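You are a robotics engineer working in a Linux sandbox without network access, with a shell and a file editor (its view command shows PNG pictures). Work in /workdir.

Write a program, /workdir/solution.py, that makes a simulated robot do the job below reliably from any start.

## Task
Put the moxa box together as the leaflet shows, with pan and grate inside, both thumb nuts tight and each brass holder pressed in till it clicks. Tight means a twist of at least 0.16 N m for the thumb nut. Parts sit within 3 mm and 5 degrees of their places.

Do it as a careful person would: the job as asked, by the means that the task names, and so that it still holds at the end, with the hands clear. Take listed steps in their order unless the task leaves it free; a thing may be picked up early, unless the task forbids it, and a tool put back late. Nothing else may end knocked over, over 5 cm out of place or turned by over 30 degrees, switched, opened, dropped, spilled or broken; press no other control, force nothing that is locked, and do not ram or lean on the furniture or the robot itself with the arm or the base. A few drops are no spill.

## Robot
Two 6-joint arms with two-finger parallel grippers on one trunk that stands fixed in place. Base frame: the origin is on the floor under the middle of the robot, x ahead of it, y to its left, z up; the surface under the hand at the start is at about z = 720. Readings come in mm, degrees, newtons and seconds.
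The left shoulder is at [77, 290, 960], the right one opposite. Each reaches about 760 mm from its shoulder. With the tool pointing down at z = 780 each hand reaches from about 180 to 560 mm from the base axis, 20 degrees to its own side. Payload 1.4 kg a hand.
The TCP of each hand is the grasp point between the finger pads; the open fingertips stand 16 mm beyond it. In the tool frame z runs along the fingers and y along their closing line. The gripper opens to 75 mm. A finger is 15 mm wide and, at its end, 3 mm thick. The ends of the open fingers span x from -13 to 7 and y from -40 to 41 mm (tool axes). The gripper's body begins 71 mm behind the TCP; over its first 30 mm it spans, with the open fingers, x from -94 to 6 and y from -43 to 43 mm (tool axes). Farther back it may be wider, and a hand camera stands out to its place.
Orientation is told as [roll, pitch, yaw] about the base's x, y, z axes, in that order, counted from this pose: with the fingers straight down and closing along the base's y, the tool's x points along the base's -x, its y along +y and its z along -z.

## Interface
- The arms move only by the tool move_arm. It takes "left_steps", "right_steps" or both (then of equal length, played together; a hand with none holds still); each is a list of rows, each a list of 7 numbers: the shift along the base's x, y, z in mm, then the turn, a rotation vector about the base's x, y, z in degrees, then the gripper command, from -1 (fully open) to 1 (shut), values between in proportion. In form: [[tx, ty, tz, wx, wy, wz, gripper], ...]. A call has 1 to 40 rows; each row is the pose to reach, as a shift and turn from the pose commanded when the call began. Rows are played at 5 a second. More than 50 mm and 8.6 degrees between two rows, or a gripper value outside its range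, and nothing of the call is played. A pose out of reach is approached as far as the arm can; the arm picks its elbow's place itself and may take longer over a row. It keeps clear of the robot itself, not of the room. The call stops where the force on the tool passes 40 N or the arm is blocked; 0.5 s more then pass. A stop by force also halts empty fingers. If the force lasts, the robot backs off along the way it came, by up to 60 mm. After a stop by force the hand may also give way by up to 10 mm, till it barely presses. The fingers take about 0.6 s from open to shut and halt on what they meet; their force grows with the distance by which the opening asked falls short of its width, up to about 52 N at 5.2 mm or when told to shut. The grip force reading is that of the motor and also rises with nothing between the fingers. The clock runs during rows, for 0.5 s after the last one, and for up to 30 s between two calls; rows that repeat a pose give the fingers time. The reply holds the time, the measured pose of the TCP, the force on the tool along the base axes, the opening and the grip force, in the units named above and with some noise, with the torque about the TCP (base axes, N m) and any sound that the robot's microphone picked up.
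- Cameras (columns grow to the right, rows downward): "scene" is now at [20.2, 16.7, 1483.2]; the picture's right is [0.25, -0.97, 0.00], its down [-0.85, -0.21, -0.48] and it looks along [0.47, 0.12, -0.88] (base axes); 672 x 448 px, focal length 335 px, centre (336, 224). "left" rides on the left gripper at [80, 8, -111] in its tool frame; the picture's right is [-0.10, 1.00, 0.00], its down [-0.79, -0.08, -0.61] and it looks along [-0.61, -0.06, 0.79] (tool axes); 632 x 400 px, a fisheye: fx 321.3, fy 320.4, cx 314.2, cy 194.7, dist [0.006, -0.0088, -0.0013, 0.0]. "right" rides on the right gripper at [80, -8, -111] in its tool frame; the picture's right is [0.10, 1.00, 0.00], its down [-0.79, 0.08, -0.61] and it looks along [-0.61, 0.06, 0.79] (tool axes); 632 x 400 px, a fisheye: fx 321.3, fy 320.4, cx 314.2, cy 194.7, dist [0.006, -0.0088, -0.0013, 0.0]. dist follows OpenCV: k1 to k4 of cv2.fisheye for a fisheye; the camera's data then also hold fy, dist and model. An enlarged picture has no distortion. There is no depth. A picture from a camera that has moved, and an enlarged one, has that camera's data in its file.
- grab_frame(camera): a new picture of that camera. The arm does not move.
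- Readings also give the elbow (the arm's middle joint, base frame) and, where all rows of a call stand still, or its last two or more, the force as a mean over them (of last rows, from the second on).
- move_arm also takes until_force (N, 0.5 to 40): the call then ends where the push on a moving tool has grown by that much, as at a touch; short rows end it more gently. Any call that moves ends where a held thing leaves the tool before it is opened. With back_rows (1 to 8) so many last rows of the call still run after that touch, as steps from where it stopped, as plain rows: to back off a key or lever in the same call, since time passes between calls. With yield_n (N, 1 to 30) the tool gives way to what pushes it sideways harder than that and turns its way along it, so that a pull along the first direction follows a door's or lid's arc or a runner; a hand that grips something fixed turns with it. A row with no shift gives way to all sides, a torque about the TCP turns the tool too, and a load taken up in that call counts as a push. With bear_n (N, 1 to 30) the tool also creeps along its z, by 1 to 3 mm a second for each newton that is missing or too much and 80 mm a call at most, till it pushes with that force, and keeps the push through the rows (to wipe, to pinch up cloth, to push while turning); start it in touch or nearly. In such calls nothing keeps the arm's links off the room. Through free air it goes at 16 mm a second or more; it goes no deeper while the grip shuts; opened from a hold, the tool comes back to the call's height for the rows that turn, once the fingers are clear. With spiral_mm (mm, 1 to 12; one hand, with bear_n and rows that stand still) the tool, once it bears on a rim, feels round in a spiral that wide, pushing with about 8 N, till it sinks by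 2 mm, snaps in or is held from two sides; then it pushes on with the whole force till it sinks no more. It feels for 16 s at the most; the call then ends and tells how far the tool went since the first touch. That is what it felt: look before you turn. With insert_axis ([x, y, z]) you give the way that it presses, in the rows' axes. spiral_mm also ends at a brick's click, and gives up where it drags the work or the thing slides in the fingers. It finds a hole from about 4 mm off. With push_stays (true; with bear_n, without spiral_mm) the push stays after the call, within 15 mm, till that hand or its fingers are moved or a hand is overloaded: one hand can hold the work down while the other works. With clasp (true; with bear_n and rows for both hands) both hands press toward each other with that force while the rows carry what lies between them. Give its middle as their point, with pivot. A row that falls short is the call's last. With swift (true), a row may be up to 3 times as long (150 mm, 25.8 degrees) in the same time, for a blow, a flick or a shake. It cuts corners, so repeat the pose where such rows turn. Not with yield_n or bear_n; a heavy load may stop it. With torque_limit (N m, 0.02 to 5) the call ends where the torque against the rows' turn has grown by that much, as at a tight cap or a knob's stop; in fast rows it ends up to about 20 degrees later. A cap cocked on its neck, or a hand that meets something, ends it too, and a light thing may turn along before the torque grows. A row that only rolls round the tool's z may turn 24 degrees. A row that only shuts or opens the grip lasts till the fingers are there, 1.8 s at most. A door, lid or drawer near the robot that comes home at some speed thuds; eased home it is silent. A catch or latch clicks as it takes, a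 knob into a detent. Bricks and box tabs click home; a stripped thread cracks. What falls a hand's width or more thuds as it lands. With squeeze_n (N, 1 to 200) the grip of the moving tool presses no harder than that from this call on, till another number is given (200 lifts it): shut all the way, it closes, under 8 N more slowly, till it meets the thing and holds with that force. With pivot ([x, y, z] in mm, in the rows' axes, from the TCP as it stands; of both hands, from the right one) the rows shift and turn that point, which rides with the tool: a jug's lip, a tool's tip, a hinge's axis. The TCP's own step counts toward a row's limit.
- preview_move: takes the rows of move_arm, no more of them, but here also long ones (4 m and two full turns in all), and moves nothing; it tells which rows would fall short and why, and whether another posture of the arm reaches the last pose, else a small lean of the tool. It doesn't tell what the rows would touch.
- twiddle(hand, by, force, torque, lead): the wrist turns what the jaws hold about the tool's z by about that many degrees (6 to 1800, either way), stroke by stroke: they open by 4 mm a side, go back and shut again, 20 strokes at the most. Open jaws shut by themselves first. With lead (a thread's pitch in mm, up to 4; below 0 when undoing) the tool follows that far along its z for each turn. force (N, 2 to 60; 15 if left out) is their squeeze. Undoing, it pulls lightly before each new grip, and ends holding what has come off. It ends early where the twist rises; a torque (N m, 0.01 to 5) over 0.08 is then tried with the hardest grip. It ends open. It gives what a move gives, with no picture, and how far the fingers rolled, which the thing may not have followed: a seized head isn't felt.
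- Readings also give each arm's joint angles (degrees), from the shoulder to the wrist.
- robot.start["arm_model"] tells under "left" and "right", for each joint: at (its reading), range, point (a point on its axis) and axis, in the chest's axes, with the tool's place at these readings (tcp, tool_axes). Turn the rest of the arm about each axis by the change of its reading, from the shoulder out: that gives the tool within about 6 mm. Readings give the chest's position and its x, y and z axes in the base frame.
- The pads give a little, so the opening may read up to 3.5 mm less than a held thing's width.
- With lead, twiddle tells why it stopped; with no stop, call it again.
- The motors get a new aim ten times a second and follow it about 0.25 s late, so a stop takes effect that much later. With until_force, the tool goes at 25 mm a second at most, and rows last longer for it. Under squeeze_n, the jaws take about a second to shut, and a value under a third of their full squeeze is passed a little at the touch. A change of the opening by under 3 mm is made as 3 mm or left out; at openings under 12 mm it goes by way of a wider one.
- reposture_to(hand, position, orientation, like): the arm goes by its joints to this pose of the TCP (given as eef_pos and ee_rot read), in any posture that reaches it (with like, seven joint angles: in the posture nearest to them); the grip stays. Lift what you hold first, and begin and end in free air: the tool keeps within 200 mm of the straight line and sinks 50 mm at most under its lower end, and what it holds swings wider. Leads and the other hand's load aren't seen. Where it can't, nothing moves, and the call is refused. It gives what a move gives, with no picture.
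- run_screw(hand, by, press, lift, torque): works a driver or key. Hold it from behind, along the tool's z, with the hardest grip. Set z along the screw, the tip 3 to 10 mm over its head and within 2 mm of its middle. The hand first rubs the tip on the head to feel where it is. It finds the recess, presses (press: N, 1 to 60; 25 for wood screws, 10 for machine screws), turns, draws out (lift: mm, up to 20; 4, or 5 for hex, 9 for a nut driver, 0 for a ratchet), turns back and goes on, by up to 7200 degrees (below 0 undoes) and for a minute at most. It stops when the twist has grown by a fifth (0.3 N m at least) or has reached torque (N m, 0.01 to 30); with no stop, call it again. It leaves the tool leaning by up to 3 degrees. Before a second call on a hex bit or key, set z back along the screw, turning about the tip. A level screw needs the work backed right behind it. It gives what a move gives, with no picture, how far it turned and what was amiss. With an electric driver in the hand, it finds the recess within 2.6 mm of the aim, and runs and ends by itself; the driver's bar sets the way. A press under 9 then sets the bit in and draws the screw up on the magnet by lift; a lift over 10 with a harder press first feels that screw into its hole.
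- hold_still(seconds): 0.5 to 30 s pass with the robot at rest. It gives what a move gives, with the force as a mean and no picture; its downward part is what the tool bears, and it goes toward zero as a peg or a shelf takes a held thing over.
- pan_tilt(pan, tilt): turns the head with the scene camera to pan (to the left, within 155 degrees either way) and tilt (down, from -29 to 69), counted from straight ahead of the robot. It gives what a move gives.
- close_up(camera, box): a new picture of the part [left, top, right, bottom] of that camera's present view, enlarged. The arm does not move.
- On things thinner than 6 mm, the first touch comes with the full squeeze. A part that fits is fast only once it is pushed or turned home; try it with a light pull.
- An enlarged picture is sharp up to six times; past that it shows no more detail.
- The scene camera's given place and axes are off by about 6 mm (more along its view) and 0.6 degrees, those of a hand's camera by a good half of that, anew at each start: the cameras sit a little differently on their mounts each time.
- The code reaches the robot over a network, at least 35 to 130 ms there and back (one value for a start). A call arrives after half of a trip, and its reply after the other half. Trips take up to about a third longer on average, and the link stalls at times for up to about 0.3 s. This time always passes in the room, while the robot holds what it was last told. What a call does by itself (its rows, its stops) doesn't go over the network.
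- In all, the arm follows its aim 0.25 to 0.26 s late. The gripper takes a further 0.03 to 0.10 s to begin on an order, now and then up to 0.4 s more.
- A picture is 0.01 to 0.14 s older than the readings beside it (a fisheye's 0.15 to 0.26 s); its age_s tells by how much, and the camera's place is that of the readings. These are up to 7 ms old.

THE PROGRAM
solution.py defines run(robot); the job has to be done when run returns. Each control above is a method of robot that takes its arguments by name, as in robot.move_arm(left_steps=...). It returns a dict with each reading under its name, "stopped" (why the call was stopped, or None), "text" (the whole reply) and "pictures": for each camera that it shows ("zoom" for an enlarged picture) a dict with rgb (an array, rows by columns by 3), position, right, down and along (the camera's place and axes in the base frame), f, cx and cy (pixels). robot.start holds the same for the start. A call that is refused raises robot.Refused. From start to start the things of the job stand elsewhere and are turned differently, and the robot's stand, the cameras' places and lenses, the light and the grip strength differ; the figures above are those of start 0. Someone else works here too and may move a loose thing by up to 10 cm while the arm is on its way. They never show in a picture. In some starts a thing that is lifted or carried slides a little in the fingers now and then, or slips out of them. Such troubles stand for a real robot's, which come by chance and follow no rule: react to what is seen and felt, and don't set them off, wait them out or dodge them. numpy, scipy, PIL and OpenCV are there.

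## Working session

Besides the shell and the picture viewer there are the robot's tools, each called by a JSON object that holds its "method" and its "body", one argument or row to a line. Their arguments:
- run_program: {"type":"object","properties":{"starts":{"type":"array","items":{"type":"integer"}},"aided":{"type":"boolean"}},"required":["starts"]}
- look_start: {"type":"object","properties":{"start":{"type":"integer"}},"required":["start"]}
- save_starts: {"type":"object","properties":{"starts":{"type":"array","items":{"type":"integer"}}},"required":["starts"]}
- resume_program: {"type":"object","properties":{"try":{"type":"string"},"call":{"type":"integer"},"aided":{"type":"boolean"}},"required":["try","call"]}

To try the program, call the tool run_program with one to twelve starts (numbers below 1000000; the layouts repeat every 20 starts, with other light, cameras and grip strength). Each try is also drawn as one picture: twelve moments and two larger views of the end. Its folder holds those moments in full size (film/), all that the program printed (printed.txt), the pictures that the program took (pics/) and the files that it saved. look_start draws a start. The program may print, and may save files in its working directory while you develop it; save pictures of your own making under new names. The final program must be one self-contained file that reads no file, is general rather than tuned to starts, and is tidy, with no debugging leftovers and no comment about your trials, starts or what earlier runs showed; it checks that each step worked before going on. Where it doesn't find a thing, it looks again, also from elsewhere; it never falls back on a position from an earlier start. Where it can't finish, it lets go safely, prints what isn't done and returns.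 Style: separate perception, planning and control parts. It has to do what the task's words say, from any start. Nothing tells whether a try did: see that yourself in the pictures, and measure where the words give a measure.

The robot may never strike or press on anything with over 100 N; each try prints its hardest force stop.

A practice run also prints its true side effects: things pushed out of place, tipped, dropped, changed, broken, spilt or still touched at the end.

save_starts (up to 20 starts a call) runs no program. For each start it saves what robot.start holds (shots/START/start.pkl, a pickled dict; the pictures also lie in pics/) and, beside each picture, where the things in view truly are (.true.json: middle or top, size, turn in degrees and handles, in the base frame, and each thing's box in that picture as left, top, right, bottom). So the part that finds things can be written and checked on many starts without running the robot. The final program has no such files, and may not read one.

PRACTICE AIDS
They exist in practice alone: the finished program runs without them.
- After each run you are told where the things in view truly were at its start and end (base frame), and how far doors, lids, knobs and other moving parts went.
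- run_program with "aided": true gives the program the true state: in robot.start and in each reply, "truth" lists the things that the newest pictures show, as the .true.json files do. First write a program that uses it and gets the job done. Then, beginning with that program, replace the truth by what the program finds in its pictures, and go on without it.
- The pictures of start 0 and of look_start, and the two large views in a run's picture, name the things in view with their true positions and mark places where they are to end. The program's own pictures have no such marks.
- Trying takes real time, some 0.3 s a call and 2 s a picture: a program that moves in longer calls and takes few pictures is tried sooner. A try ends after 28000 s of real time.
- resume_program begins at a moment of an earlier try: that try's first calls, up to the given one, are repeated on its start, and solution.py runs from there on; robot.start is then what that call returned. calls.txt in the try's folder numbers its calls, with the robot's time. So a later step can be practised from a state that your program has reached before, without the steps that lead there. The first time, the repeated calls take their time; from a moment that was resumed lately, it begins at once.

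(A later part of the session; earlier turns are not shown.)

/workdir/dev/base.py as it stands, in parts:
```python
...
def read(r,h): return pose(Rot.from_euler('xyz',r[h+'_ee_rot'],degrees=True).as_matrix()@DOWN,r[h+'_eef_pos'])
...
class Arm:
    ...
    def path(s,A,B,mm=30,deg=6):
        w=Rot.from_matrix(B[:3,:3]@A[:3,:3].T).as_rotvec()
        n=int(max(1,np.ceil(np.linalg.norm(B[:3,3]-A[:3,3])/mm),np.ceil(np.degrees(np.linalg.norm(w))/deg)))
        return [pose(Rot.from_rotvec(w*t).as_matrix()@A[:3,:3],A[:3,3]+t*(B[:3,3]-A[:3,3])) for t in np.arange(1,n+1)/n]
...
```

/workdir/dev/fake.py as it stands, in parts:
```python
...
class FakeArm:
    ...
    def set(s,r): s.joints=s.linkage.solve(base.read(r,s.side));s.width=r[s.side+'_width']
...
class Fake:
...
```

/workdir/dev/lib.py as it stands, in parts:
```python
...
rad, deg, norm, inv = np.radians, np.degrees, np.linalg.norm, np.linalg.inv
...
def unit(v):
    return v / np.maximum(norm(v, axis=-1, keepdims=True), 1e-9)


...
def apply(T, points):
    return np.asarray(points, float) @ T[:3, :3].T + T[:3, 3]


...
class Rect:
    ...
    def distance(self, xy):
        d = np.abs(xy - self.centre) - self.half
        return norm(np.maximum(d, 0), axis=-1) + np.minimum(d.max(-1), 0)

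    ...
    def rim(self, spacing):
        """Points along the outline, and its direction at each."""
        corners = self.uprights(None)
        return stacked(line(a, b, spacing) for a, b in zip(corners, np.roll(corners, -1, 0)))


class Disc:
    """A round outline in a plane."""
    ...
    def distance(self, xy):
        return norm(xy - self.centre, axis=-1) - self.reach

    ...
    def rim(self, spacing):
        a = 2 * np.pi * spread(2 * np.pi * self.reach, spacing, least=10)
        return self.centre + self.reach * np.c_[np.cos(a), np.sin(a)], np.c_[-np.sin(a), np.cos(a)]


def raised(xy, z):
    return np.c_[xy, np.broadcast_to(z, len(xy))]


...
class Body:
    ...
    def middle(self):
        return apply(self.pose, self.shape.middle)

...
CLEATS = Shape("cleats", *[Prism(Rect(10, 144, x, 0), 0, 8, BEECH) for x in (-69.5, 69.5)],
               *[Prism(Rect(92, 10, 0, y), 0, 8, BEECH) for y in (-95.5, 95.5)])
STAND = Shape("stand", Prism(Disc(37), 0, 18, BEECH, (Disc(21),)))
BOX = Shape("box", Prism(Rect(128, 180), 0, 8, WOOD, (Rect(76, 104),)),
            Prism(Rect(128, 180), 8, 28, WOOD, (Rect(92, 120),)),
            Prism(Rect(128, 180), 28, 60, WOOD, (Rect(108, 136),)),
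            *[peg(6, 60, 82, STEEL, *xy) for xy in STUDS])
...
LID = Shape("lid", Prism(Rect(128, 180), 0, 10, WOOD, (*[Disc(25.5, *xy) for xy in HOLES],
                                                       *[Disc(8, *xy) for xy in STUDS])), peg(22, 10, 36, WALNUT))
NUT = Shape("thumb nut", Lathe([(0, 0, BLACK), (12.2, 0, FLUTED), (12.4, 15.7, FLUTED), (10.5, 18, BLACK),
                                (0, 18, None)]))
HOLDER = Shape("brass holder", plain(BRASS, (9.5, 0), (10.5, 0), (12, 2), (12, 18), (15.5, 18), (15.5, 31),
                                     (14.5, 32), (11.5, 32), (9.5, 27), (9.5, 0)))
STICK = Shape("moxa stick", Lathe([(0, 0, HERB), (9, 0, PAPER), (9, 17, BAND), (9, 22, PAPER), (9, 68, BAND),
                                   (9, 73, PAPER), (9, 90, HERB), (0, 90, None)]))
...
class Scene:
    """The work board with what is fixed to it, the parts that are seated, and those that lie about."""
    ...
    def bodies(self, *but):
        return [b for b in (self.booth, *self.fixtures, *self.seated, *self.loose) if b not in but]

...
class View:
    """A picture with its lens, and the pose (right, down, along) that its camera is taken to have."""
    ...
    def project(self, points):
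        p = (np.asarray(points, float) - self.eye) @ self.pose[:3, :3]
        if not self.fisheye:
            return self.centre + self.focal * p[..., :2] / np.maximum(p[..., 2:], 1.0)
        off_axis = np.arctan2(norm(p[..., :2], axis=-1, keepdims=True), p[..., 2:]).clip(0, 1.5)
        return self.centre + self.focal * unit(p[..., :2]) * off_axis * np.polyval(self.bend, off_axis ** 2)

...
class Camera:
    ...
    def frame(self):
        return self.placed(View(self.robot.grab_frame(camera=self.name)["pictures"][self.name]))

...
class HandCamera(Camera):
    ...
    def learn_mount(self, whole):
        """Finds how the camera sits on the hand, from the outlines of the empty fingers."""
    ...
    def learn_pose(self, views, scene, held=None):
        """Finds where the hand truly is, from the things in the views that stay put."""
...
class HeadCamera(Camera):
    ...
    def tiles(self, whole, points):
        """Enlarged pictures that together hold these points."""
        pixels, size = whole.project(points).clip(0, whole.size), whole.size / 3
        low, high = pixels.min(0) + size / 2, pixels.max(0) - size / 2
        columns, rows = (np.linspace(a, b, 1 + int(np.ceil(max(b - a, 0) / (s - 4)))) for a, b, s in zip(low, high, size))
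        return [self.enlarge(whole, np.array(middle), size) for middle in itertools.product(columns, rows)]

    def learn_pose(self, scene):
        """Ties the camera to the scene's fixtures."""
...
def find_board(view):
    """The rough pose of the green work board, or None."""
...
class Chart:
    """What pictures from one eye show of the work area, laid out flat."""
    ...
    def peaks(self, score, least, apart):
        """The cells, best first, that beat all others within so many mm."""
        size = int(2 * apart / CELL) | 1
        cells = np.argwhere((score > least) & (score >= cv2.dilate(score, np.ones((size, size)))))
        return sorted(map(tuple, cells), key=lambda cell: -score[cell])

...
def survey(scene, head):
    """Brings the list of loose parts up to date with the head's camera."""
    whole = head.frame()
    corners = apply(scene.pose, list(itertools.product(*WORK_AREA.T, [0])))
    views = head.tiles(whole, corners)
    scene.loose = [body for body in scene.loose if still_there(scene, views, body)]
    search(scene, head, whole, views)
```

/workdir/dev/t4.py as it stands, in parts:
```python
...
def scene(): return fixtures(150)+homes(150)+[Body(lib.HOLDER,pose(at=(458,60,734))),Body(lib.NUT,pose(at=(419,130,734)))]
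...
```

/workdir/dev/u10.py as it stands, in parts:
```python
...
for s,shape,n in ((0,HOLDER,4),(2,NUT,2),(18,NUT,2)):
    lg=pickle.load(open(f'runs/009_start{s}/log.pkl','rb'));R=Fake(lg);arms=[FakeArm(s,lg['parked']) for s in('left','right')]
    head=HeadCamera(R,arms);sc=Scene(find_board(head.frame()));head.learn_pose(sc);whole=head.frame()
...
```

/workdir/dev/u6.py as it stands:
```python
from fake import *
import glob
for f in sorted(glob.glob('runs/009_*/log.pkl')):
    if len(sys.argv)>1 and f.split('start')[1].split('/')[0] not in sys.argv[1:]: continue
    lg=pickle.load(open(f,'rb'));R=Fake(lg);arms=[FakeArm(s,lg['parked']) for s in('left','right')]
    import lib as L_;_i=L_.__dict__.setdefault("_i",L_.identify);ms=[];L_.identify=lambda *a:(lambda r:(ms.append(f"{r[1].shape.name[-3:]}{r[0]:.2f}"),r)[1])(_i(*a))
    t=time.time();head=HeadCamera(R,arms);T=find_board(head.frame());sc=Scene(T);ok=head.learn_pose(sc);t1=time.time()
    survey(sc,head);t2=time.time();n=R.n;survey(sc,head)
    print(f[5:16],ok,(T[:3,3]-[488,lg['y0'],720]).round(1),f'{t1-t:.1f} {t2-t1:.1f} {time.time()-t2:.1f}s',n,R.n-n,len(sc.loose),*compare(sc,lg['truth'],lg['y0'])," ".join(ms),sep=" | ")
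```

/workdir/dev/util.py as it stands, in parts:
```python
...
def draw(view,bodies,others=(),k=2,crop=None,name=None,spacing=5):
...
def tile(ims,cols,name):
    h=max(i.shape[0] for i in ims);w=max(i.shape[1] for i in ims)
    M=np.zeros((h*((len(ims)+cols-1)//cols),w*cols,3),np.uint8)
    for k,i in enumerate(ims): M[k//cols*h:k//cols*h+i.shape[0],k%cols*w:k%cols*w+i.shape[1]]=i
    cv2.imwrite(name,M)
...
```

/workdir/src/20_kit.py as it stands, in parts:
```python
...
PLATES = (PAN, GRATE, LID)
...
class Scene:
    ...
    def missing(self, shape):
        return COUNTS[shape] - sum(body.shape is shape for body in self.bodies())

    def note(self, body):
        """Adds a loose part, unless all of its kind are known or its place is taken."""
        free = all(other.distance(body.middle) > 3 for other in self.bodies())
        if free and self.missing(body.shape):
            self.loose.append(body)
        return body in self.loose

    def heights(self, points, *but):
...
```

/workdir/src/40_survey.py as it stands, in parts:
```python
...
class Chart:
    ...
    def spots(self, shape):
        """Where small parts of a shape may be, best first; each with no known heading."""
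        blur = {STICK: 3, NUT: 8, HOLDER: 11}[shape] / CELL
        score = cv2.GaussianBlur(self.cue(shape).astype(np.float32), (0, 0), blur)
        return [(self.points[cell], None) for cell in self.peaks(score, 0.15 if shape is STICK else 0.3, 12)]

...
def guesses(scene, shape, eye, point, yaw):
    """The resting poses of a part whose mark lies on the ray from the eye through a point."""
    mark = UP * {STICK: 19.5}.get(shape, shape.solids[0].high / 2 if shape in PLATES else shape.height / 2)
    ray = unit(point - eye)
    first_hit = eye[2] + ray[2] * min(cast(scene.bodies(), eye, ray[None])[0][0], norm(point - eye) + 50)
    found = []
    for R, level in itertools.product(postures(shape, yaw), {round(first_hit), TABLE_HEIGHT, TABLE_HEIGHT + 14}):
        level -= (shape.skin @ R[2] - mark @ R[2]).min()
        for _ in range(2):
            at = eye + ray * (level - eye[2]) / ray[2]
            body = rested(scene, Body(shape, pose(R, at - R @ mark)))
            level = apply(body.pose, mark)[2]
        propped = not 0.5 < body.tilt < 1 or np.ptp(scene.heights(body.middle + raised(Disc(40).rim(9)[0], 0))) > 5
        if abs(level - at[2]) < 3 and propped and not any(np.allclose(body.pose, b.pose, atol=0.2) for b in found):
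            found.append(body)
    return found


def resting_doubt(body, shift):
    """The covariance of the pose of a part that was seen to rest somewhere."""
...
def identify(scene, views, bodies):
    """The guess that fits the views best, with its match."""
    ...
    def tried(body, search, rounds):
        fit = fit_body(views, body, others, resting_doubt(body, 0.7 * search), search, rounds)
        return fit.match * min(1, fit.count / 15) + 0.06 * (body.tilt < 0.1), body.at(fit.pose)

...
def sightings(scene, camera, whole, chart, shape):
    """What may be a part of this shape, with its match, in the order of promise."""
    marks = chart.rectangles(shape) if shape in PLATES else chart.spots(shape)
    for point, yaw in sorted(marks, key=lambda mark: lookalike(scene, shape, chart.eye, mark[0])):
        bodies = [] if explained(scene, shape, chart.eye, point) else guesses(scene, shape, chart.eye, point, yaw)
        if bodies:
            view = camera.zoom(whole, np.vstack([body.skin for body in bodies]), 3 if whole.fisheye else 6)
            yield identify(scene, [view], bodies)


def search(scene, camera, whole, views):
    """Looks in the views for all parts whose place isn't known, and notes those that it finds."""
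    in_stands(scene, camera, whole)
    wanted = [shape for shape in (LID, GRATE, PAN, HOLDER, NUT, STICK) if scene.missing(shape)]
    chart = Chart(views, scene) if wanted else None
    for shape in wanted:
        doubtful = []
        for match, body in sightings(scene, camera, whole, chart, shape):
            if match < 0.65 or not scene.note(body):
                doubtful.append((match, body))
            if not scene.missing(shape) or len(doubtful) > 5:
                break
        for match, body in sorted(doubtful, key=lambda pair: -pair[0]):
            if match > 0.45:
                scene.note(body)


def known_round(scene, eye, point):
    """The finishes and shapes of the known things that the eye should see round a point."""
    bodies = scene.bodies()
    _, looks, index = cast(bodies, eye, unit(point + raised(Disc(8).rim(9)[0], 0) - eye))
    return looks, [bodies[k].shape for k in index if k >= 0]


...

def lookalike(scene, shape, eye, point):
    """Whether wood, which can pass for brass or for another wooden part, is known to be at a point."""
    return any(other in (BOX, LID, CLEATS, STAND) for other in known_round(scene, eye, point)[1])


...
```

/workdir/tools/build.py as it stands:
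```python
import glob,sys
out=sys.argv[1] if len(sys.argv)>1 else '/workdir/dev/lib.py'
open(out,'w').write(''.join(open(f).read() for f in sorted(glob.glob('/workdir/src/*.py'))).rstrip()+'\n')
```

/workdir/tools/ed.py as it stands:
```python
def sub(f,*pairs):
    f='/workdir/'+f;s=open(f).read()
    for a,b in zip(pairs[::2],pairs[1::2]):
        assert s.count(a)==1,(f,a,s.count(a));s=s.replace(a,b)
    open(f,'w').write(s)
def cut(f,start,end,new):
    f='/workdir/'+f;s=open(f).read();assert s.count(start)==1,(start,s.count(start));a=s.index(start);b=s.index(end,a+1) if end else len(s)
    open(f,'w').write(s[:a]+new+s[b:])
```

```bash
cd /workdir; cat > dev/u11.py <<'EOF'
from fake import *
import lib as L_
_i=L_.identify;ims=[]
def idf(scene,views,bodies):
    m,b=_i(scene,views,bodies)
    if b.shape in (HOLDER,NUT):
        p=views[0].project(b.middle).astype(int).clip(70,[600,378]);im=draw(views[0],[b],scene.bodies(),k=2,crop=(p[0]-70,p[1]-70,p[0]+70,p[1]+70))
        cv2.putText(im,f'{m:.2f} t{deg(b.tilt):.0f} {b.middle.round()}',(4,16),0,.5,(255,255,255),1);ims.append(im)
    return m,b
L_.identify=idf
for s in sys.argv[1:]:
    lg=pickle.load(open(f'runs/009_start{s}/log.pkl','rb'));R=Fake(lg);arms=[FakeArm(s,lg['parked']) for s in('left','right')]
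    head=HeadCamera(R,arms);T=find_board(head.frame());sc=Scene(T);ok=head.learn_pose(sc);survey(sc,head)
tile(ims,7,'v/a.png')
EOF
python3 dev/u11.py 2 3 6
```

```text
(no output)
```

View /workdir/v/a.png

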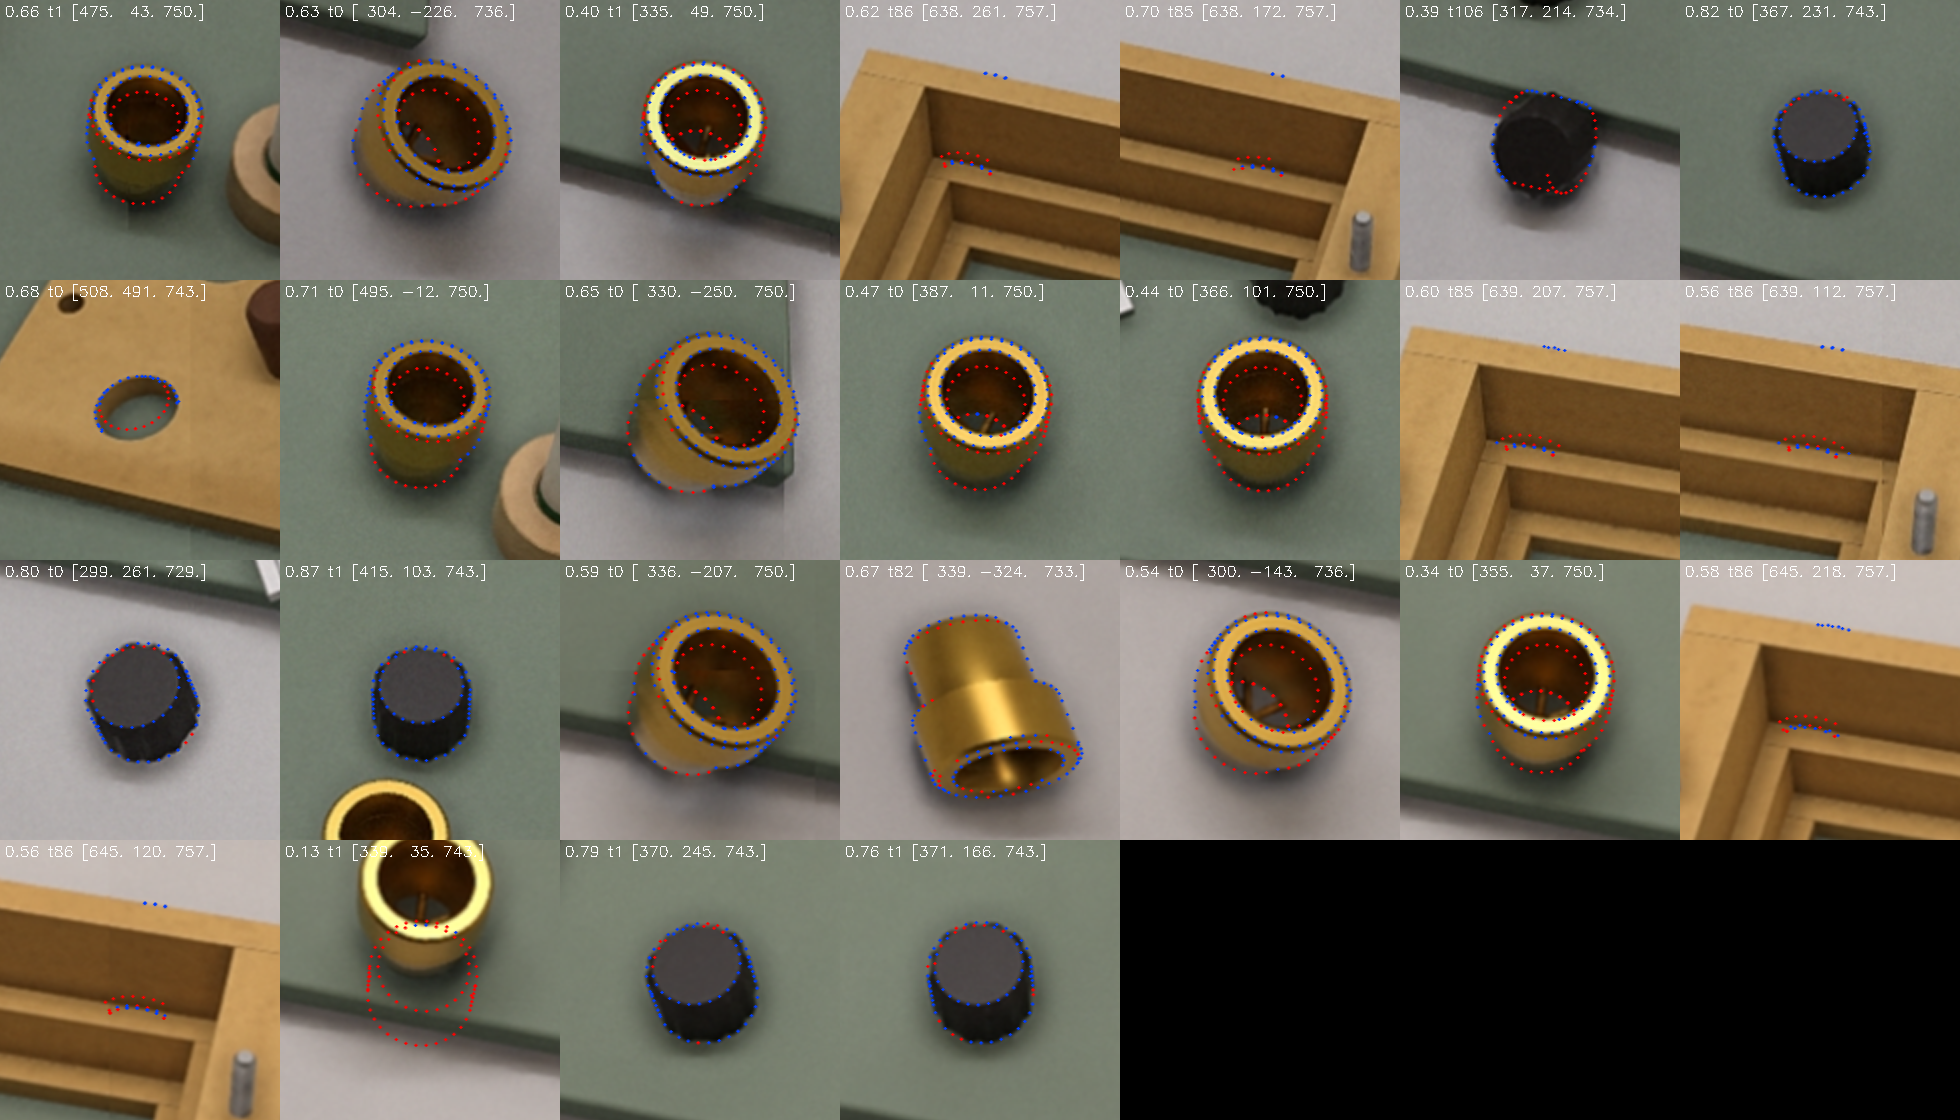

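```bash
cd /workdir; cat > /tmp/e.py <<'EOF'
import sys; sys.path.insert(0,'/workdir/tools')
from ed import *
sub('src/20_kit.py','''        free = all(other.distance(body.middle) > 3 for other in self.bodies())
        if free and self.missing(body.shape):
            self.loose.append(body)
        return body in self.loose
''','''        if self.missing(body.shape) and self.has_room(body):
            self.loose.append(body)
        return body in self.loose

    def has_room(self, body, *but):
        points = np.vstack([body.skin, body.middle])
        return all(other.distance(points).min() > -3.5 for other in self.bodies(*but))
''')
sub('src/40_survey.py','''            if match > 0.45:
                scene.note(body)''','''            if match > 0.3:
                scene.note(body)''',
'''    return found


def resting_doubt''','''    return [body for body in found if shape in PLATES or scene.has_room(body)]


def resting_doubt''')
EOF
python3 /tmp/e.py; python3 tools/build.py; (python3 dev/u6.py 0 1 2 3 4 6 > /tmp/a.txt & python3 dev/u6.py 11 12 13 14 17 18 > /tmp/b.txt; wait); cat /tmp/a.txt /tmp/b.txt
```

```text
009_start0/ | True | [ 3.7 -4.2  0. ] | 1.7 6.7 0.5s | 26 | 7 | 13 | lid0.93 ate0.91 pan0.99 der0.74 der0.55 der0.69 der0.85 nut0.67 nut0.82
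009_start1/ | True | [-10.6  -0.1   0. ] | 1.6 6.7 0.6s | 26 | 7 | 13 | lid0.91 ate0.89 pan0.94 der0.76 der0.72 der0.83 der0.74 nut0.81 nut0.85
009_start2/ | True | [1.9 3.9 0. ] | 0.7 7.6 0.8s | 26 | 5 | 12 | thumb nut [314.0, 210.0, 734.0] t40: [ 1.4  0.7 -0.1] t106 h86 | brass holder [308.0, 128.0, 736.0] t0: [ 24.7 -82.1  13.9] t1 h-125 | lid0.90 ate0.84 pan1.00 der0.66 der0.63 der0.40 nut0.39 nut0.82 nut0.68 nut0.14 nut0.69 nut0.18 nut0.68
009_start3/ | True | [2.6 2.2 0. ] | 0.6 6.5 0.4s | 22 | 5 | 13 | lid0.91 ate0.85 pan0.94 der0.71 der0.65 der0.47 der0.44 nut0.80 nut0.87
009_start4/ | True | [-7.3 -7.8  0. ] | 0.8 7.0 1.5s | 24 | 8 | 13 | brass holder [534.0, -243.0, 750.0] t0: [ 5.9 -1.7 -0.9] t74 h126 | lid0.88 ate0.88 pan0.92 der0.67 der0.66 der0.35 der0.62 nut0.78 nut0.86 der0.35
009_start6/ | True | [ 8.6 11.8  0. ] | 0.7 6.3 0.3s | 23 | 5 | 13 | lid0.89 ate0.84 pan1.00 der0.59 der0.67 der0.54 der0.34 nut0.14 nut0.79 nut0.76
009_start11 | True | [-8.1  2.4  0. ] | 0.9 6.7 0.6s | 24 | 7 | 13 | lid0.94 ate0.85 pan1.00 der0.77 der0.64 der0.65 der0.67 nut0.80 nut0.93
009_start12 | True | [-19.7  -4.5   0. ] | 0.9 6.4 0.9s | 23 | 7 | 12 | brass holder [314.0, 18.0, 736.0] t0: [ -21.3 -149.    -0.3] t0 h169 | lid0.89 ate0.85 pan0.72 der0.69 der0.64 der0.59 nut0.85 nut0.83
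009_start13 | True | [-13.1  -0.2   0. ] | 1.5 9.7 0.6s | 33 | 7 | 13 | ash pan [290.0, 111.0, 737.0] t8: [ 84.1 400.5  18.5] t9 h175 | lid0.90 ate0.88 pan0.69 pan0.69 pan0.37 pan0.36 pan0.10 pan0.24 der0.74 der0.51 der0.60 der0.73 nut0.24 nut0.83 nut0.39 nut0.80
009_start14 | True | [-12.1  -4.5   0. ] | 0.8 6.4 0.5s | 22 | 5 | 13 | lid0.99 ate0.91 pan0.80 der0.65 der0.53 der0.68 der0.56 nut0.92 nut0.90
009_start17 | True | [-5.7  2.5  0. ] | 0.7 6.5 0.6s | 24 | 7 | 13 | lid0.90 ate0.91 pan0.96 der0.75 der0.61 der0.64 der0.80 nut0.90 nut0.81
009_start18 | True | [  6.  -16.6   0. ] | 0.7 6.5 0.3s | 22 | 5 | 13 | lid0.92 ate0.85 pan1.00 der0.74 der0.69 der0.75 der0.61 nut0.90 nut0.79
```

```bash
cd /workdir; cat > /tmp/e.py <<'EOF'
import sys; sys.path.insert(0,'/workdir/tools')
from ed import *
sub('src/20_kit.py','''        points = np.vstack([body.skin, body.middle])
        return all(other.distance(points).min() > -3.5 for other in self.bodies(*but))
''','''        return all(other.distance(body.middle) > 2 and np.mean(other.distance(body.skin) < -3) < 0.25
                   for other in self.bodies(*but))
''')
sub('src/40_survey.py','min(1, fit.count / 15)','min(1, fit.count / 36)')
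EOF
python3 /tmp/e.py; python3 tools/build.py; (python3 dev/u6.py 0 2  4  > /tmp/a.txt & python3 dev/u6.py 12 13 14 > /tmp/b.txt; wait); cat /tmp/a.txt /tmp/b.txt
```

```text
009_start0/ | True | [ 3.7 -4.2  0. ] | 1.6 7.5 0.6s | 28 | 7 | 13 | lid0.93 ate0.91 pan0.99 der0.74 der0.55 der0.69 der0.85 der0.06 der0.06 nut0.67 nut0.82
009_start2/ | True | [1.9 3.9 0. ] | 0.7 8.1 0.4s | 24 | 5 | 13 | thumb nut [314.0, 210.0, 734.0] t40: [50.8 17.1  9. ] t0 h147 | brass holder [308.0, 128.0, 736.0] t0: [ 24.7 -82.1  13.9] t1 h-125 | lid0.90 ate0.84 pan1.00 der0.66 der0.63 der0.40 der0.40 der0.40 nut0.39 nut0.82 nut0.68
009_start4/ | True | [-7.3 -7.8  0. ] | 1.0 8.2 0.4s | 26 | 7 | 13 | brass holder [534.0, -243.0, 750.0] t0: [-156.5  -36.1    0. ] t1 h-21 | lid0.88 ate0.88 pan0.92 der0.67 der0.66 der0.35 der0.62 der0.24 der0.42 nut0.78 nut0.86
009_start12 | True | [-19.7  -4.5   0. ] | 1.0 7.4 0.5s | 25 | 7 | 13 | brass holder [314.0, 18.0, 736.0] t0: [ -21.3 -149.    -0.3] t0 h169 | lid0.89 ate0.85 pan0.72 der0.69 der0.64 der0.59 der0.33 der0.31 nut0.85 nut0.83
009_start13 | True | [-13.1  -0.2   0. ] | 1.8 7.4 0.5s | 28 | 7 | 13 | lid0.90 ate0.88 pan0.69 der0.74 der0.51 der0.60 der0.73 der0.06 der0.35 nut0.83 nut0.80
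009_start14 | True | [-12.1  -4.5   0. ] | 0.8 7.1 0.4s | 24 | 5 | 13 | lid0.99 ate0.91 pan0.80 der0.65 der0.53 der0.68 der0.56 der0.06 der0.35 nut0.92 nut0.90
```

```bash
cd /workdir; cat > dev/u12.py <<'EOF'
from fake import *
ims=[]
for s in sys.argv[1:]:
    lg=pickle.load(open(f'runs/009_start{s}/log.pkl','rb'));R=Fake(lg);arms=[FakeArm(s,lg['parked']) for s in('left','right')]
    head=HeadCamera(R,arms);T=find_board(head.frame());sc=Scene(T);ok=head.learn_pose(sc)
    whole=head.frame();views=head.tiles(whole,apply(sc.pose, list(itertools.product(*WORK_AREA.T, [0]))));ch=Chart(views,sc)
    c=ch.cue(HOLDER);b=cv2.GaussianBlur(c.astype(np.float32),(0,0),11/CELL)
    im=np.vstack([ch.rgb.clip(0,255)[:,:,::-1].transpose(1,0,2)[::-1,::-1],np.repeat(c.T[::-1,::-1,None],3,2)*255]).astype(np.uint8)
    ims.append(cv2.resize(im,None,fx=2,fy=2))
    print([(ch.points[k][:2].round().tolist(),round(float(b[k]),2)) for k in ch.peaks(b,.1,12)])
tile(ims,2,'v/a.png')
EOF
python3 dev/u12.py 2 12
```

```text
[([657.0, 267.0], 0.61), ([657.0, 172.0], 0.57), ([490.0, 44.0], 0.54), ([311.0, -232.0], 0.49), ([350.0, 51.0], 0.33), ([552.0, 462.0], 0.3), ([318.0, 136.0], 0.3), ([522.0, 171.0], 0.29), ([522.0, 246.0], 0.25)]
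[([578.0, -175.0], 0.59), ([634.0, 204.0], 0.53), ([633.0, 107.0], 0.51), ([273.0, -265.0], 0.49), ([276.0, -138.0], 0.39), ([533.0, 400.0], 0.28), ([302.0, 14.0], 0.28), ([501.0, 105.0], 0.27), ([501.0, 178.0], 0.23)]
```

View /workdir/v/a.png

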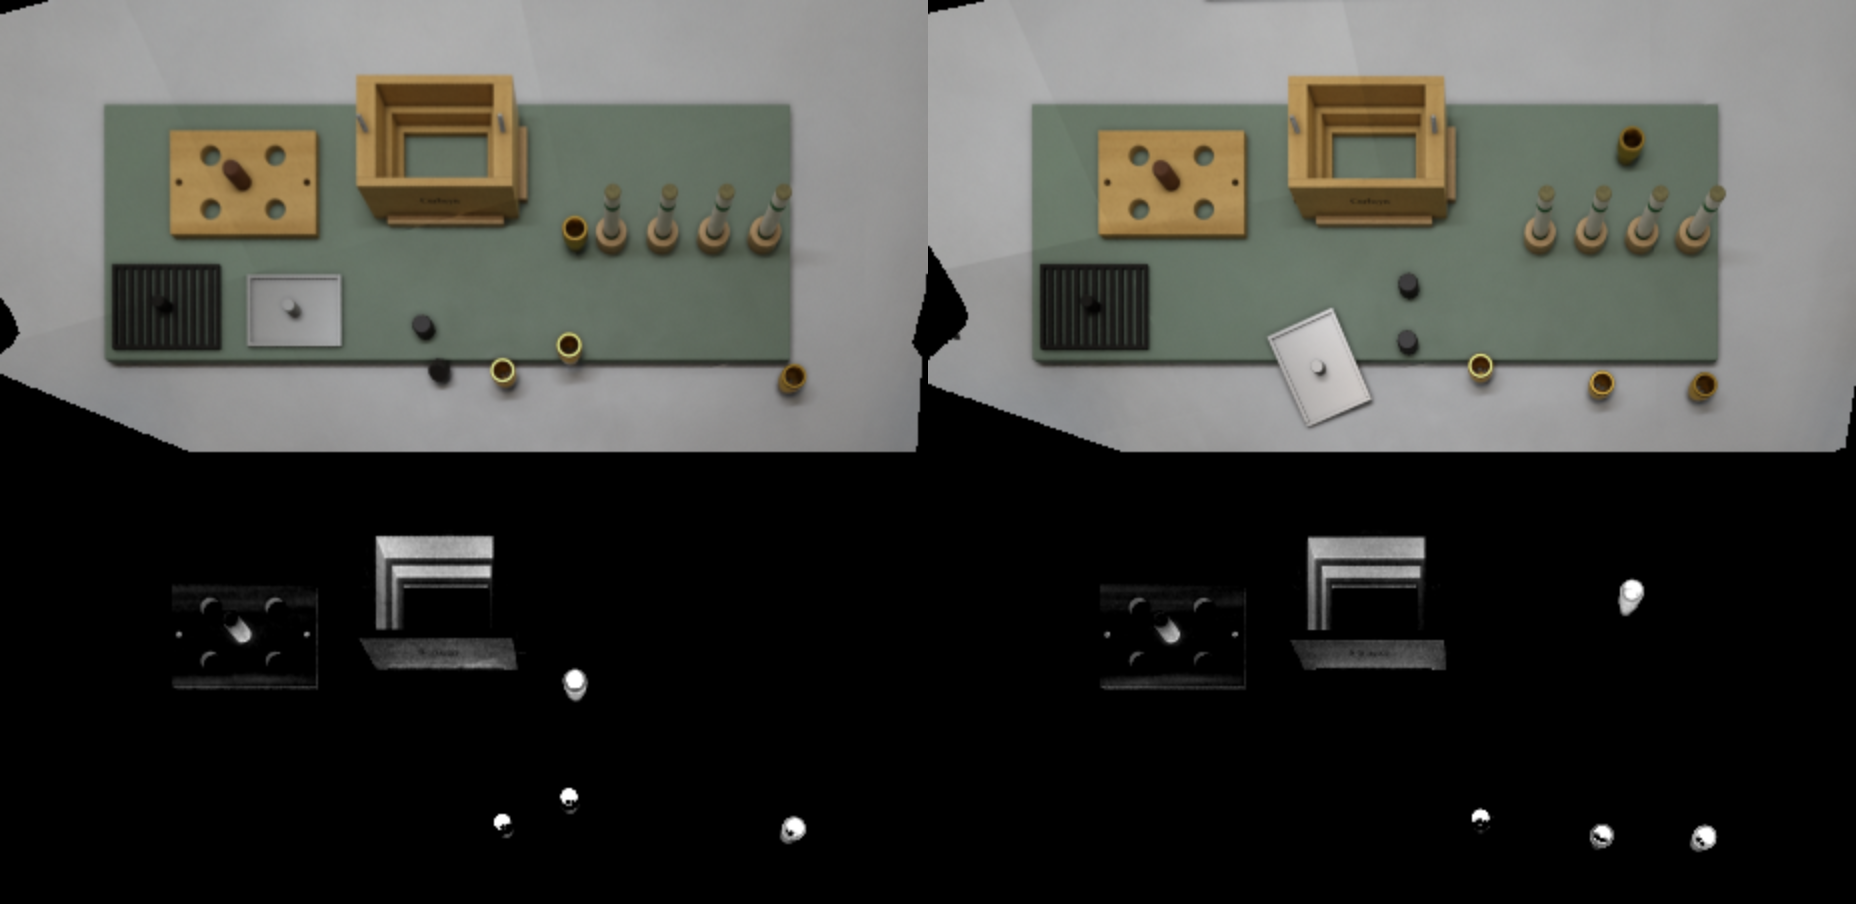

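```bash
cd /workdir; cat > /tmp/e.py <<'EOF'
import sys; sys.path.insert(0,'/workdir/tools')
from ed import *
sub('src/40_survey.py','self.peaks(score, 0.15 if shape is STICK else 0.3, 12)','self.peaks(score, 0.3 if shape is NUT else 0.15, 12)',
'''            yield identify(scene, [view], bodies)
''','''            match, body = identify(scene, [view], bodies)
            yield match * (0.55 if lookalike(scene, shape, chart.eye, point) else 1), body
''','''def lookalike(scene, shape, eye, point):
    """Whether wood, which can pass for brass or for another wooden part, is known to be at a point."""
    return any(other in (BOX, LID, CLEATS, STAND) for other in known_round(scene, eye, point)[1])
''','''def on_wood(scene, eye, point):
    """Whether wood is known to be at a point; its colour and its holes can pass for small parts."""
    looks, shapes = known_round(scene, eye, point)
    return sum(shape in (BOX, LID) for shape in shapes) > len(looks) / 4
''','lookalike(scene, shape, chart.eye, mark[0])','on_wood(scene, chart.eye, mark[0])','lookalike(scene, shape, chart.eye, point)','on_wood(scene, chart.eye, point)')
EOF
python3 /tmp/e.py; python3 tools/build.py; (python3 dev/u6.py 0 2  4  > /tmp/a.txt & python3 dev/u6.py 12 13 14 > /tmp/b.txt; wait); cat /tmp/a.txt /tmp/b.txt
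```

```text
009_start0/ | True | [ 3.7 -4.2  0. ] | 1.8 8.0 0.5s | 28 | 7 | 13 | lid0.93 ate0.91 pan0.99 der0.74 der0.55 der0.69 der0.85 der0.06 der0.06 nut0.67 nut0.82
009_start2/ | True | [1.9 3.9 0. ] | 0.7 8.8 0.4s | 25 | 5 | 13 | thumb nut [314.0, 210.0, 734.0] t40: [50.8 17.1  9. ] t0 h147 | lid0.90 ate0.84 pan1.00 der0.66 der0.63 der0.40 der0.48 der0.40 der0.40 nut0.39 nut0.82 nut0.68
009_start4/ | True | [-7.3 -7.8  0. ] | 1.0 8.1 2.6s | 26 | 10 | 13 | brass holder [534.0, -243.0, 750.0] t0: [ 5.9 -1.7 -0.9] t74 h126 | lid0.88 ate0.88 pan0.92 der0.67 der0.66 der0.35 der0.62 der0.24 der0.42 nut0.78 nut0.86 der0.35 der0.24 der0.42
009_start12 | True | [-19.7  -4.5   0. ] | 1.1 8.2 0.5s | 26 | 7 | 13 | lid0.89 ate0.85 pan0.72 der0.69 der0.64 der0.59 der0.49 der0.33 der0.31 nut0.85 nut0.83
009_start13 | True | [-13.1  -0.2   0. ] | 1.6 7.9 0.5s | 28 | 7 | 13 | lid0.90 ate0.88 pan0.69 der0.74 der0.51 der0.60 der0.73 der0.06 der0.35 nut0.83 nut0.80
009_start14 | True | [-12.1  -4.5   0. ] | 0.8 7.6 0.3s | 24 | 5 | 13 | lid0.99 ate0.91 pan0.80 der0.65 der0.53 der0.68 der0.56 der0.06 der0.35 nut0.92 nut0.90
```

```bash
cd /workdir
cat > /tmp/e.py <<'EOF'
import sys; sys.path.insert(0,'/workdir/tools')
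from ed import *
sub('src/40_survey.py','def known_round(scene, eye, point):','def known_round(scene, eye, point, diameter):',
'unit(point + raised(Disc(8).rim(9)[0], 0) - eye))\n    return looks','unit(point + raised(Disc(diameter).rim(9)[0], 0) - eye))\n    return looks',
'''    looks, shapes = known_round(scene, eye, point)
    return (np.sum''','''    looks, shapes = known_round(scene, eye, point, 8)
    return (np.sum''','''    looks, shapes = known_round(scene, eye, point)
    return sum(shape in (BOX, LID) for shape in shapes) > len(looks) / 4''','''    looks, shapes = known_round(scene, eye, point, 30)
    return sum(shape in (BOX, LID) for shape in shapes) > len(looks) / 2''')
EOF
python3 /tmp/e.py
cat > dev/u13.py <<'EOF'
from fake import *
import glob
ims=[]
for s in sys.argv[1:]:
    lg=pickle.load(open(f'runs/009_start{s}/log.pkl','rb'));R=Fake(lg);arms={s:FakeArm(s,lg['parked']) for s in('left','right')}
    for a in arms.values():
        st=lg['start'];a.model.drawn_mount=inv(base.read(st,a.side))@View(st['pictures'][a.side]).given
    head=HeadCamera(R,arms.values());T=find_board(head.frame());sc=Scene(T);ok=head.learn_pose(sc);survey(sc,head)
    for side,r,fr,zm in lg['hand']:
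        a=arms[side];a.set(r);R.hand=(fr,zm);cam=HandCamera(R,a);t=time.time()
        m=cam.learn_mount(cam.frame());t1=time.time();v=cam.frame();ok=cam.learn_pose([v],sc)
        x=a.model.state
        print(s,side,m,ok,f'{t1-t:.1f} {time.time()-t1:.1f}',x[16:19],deg(x[19:22]),'off',deg(x[:6]),x[10:13],'rest',x[22:25],deg(x[25:]))
        ims.append(draw(v,sc.fixtures+sc.loose,[sc.booth],k=1))
tile(ims,3,'v/a.png')
EOF
python3 tools/build.py; python3 dev/u13.py 2 13
```

```text
2 left True True 0.1 0.2 [-6.99 -0.08  8.99] [0.18 0.29 0.11] off [-0.2  -0.13  0.14 -0.89 -0.99  2.51] [-0.77  5.5  -1.63] rest [-0.    0.03 -0.02] [-0.01 -0.01 -0.02]
2 left True True 0.0 0.1 [-7.08 -0.23  8.87] [0.14 0.34 0.08] off [-0.17  0.67  0.23 -1.34 -1.4   2.37] [-1.62  6.6   0.64] rest [-0.16  0.1   0.18] [-0.11  0.04 -0.01]
2 left True True 0.0 0.1 [-7.05 -0.34  8.89] [0.12 0.32 0.04] off [ 0.15  0.52  0.64 -1.42 -1.47  2.86] [0.79 4.76 1.03] rest [-0.13  0.33  0.16] [ 0.18 -0.05 -0.11]
2 right True True 0.1 0.2 [ 0.73 -3.34 -3.71] [0.23 0.43 0.05] off [ 0.05  0.23 -0.34  0.22 -1.39  1.22] [0.2  3.99 0.93] rest [0.   0.02 0.01] [-0.02 -0.   -0.01]
2 right True True 0.0 0.1 [ 0.78 -3.13 -3.69] [0.29 0.41 0.1 ] off [ 0.44 -0.88 -1.28  0.07 -0.91  1.53] [-0.03 -1.55  1.61] rest [-0.04  0.05 -0.3 ] [ 0.09 -0.09  0.12]
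13 left True True 0.1 0.3 [ 0.31  0.14 -6.14] [-0.22  0.52  0.34] off [-1.38 -0.85  1.08 -0.69  1.97  1.53] [-6.81  0.75 -2.36] rest [-0.04  0.   -0.02] [ 0.01 -0.03 -0.01]
13 left True True 0.0 0.1 [ 0.2   0.04 -5.89] [-0.24  0.5   0.33] off [-1.44 -0.33  0.32 -1.    2.16  1.51] [-12.06   2.42   0.18] rest [-0.14  0.19 -0.08] [-0.08  0.02 -0.04]
13 left True True 0.0 0.1 [ 0.26 -0.04 -5.89] [-0.26  0.48  0.3 ] off [-1.2  -0.24  0.48 -0.94  2.09  1.81] [-11.22   0.81   0.29] rest [-0.21  0.22  0.09] [ 0.19 -0.03  0.02]
13 right True True 0.1 0.2 [ 6.22 -0.64 -6.34] [-0.03  0.65  0.05] off [ 0.17 -0.04  0.7   1.96 -1.78  1.63] [-3.25  3.41  2.17] rest [-0.02  0.02  0.02] [-0.02  0.   -0.02]
13 right True True 0.0 0.1 [ 6.08 -0.57 -6.15] [-0.01  0.66  0.06] off [-0.57 -1.03 -0.01  1.99 -1.19  0.94] [-7.31  5.05  1.96] rest [ 0.06 -0.03 -0.21] [ 0.01 -0.06  0.04]
```

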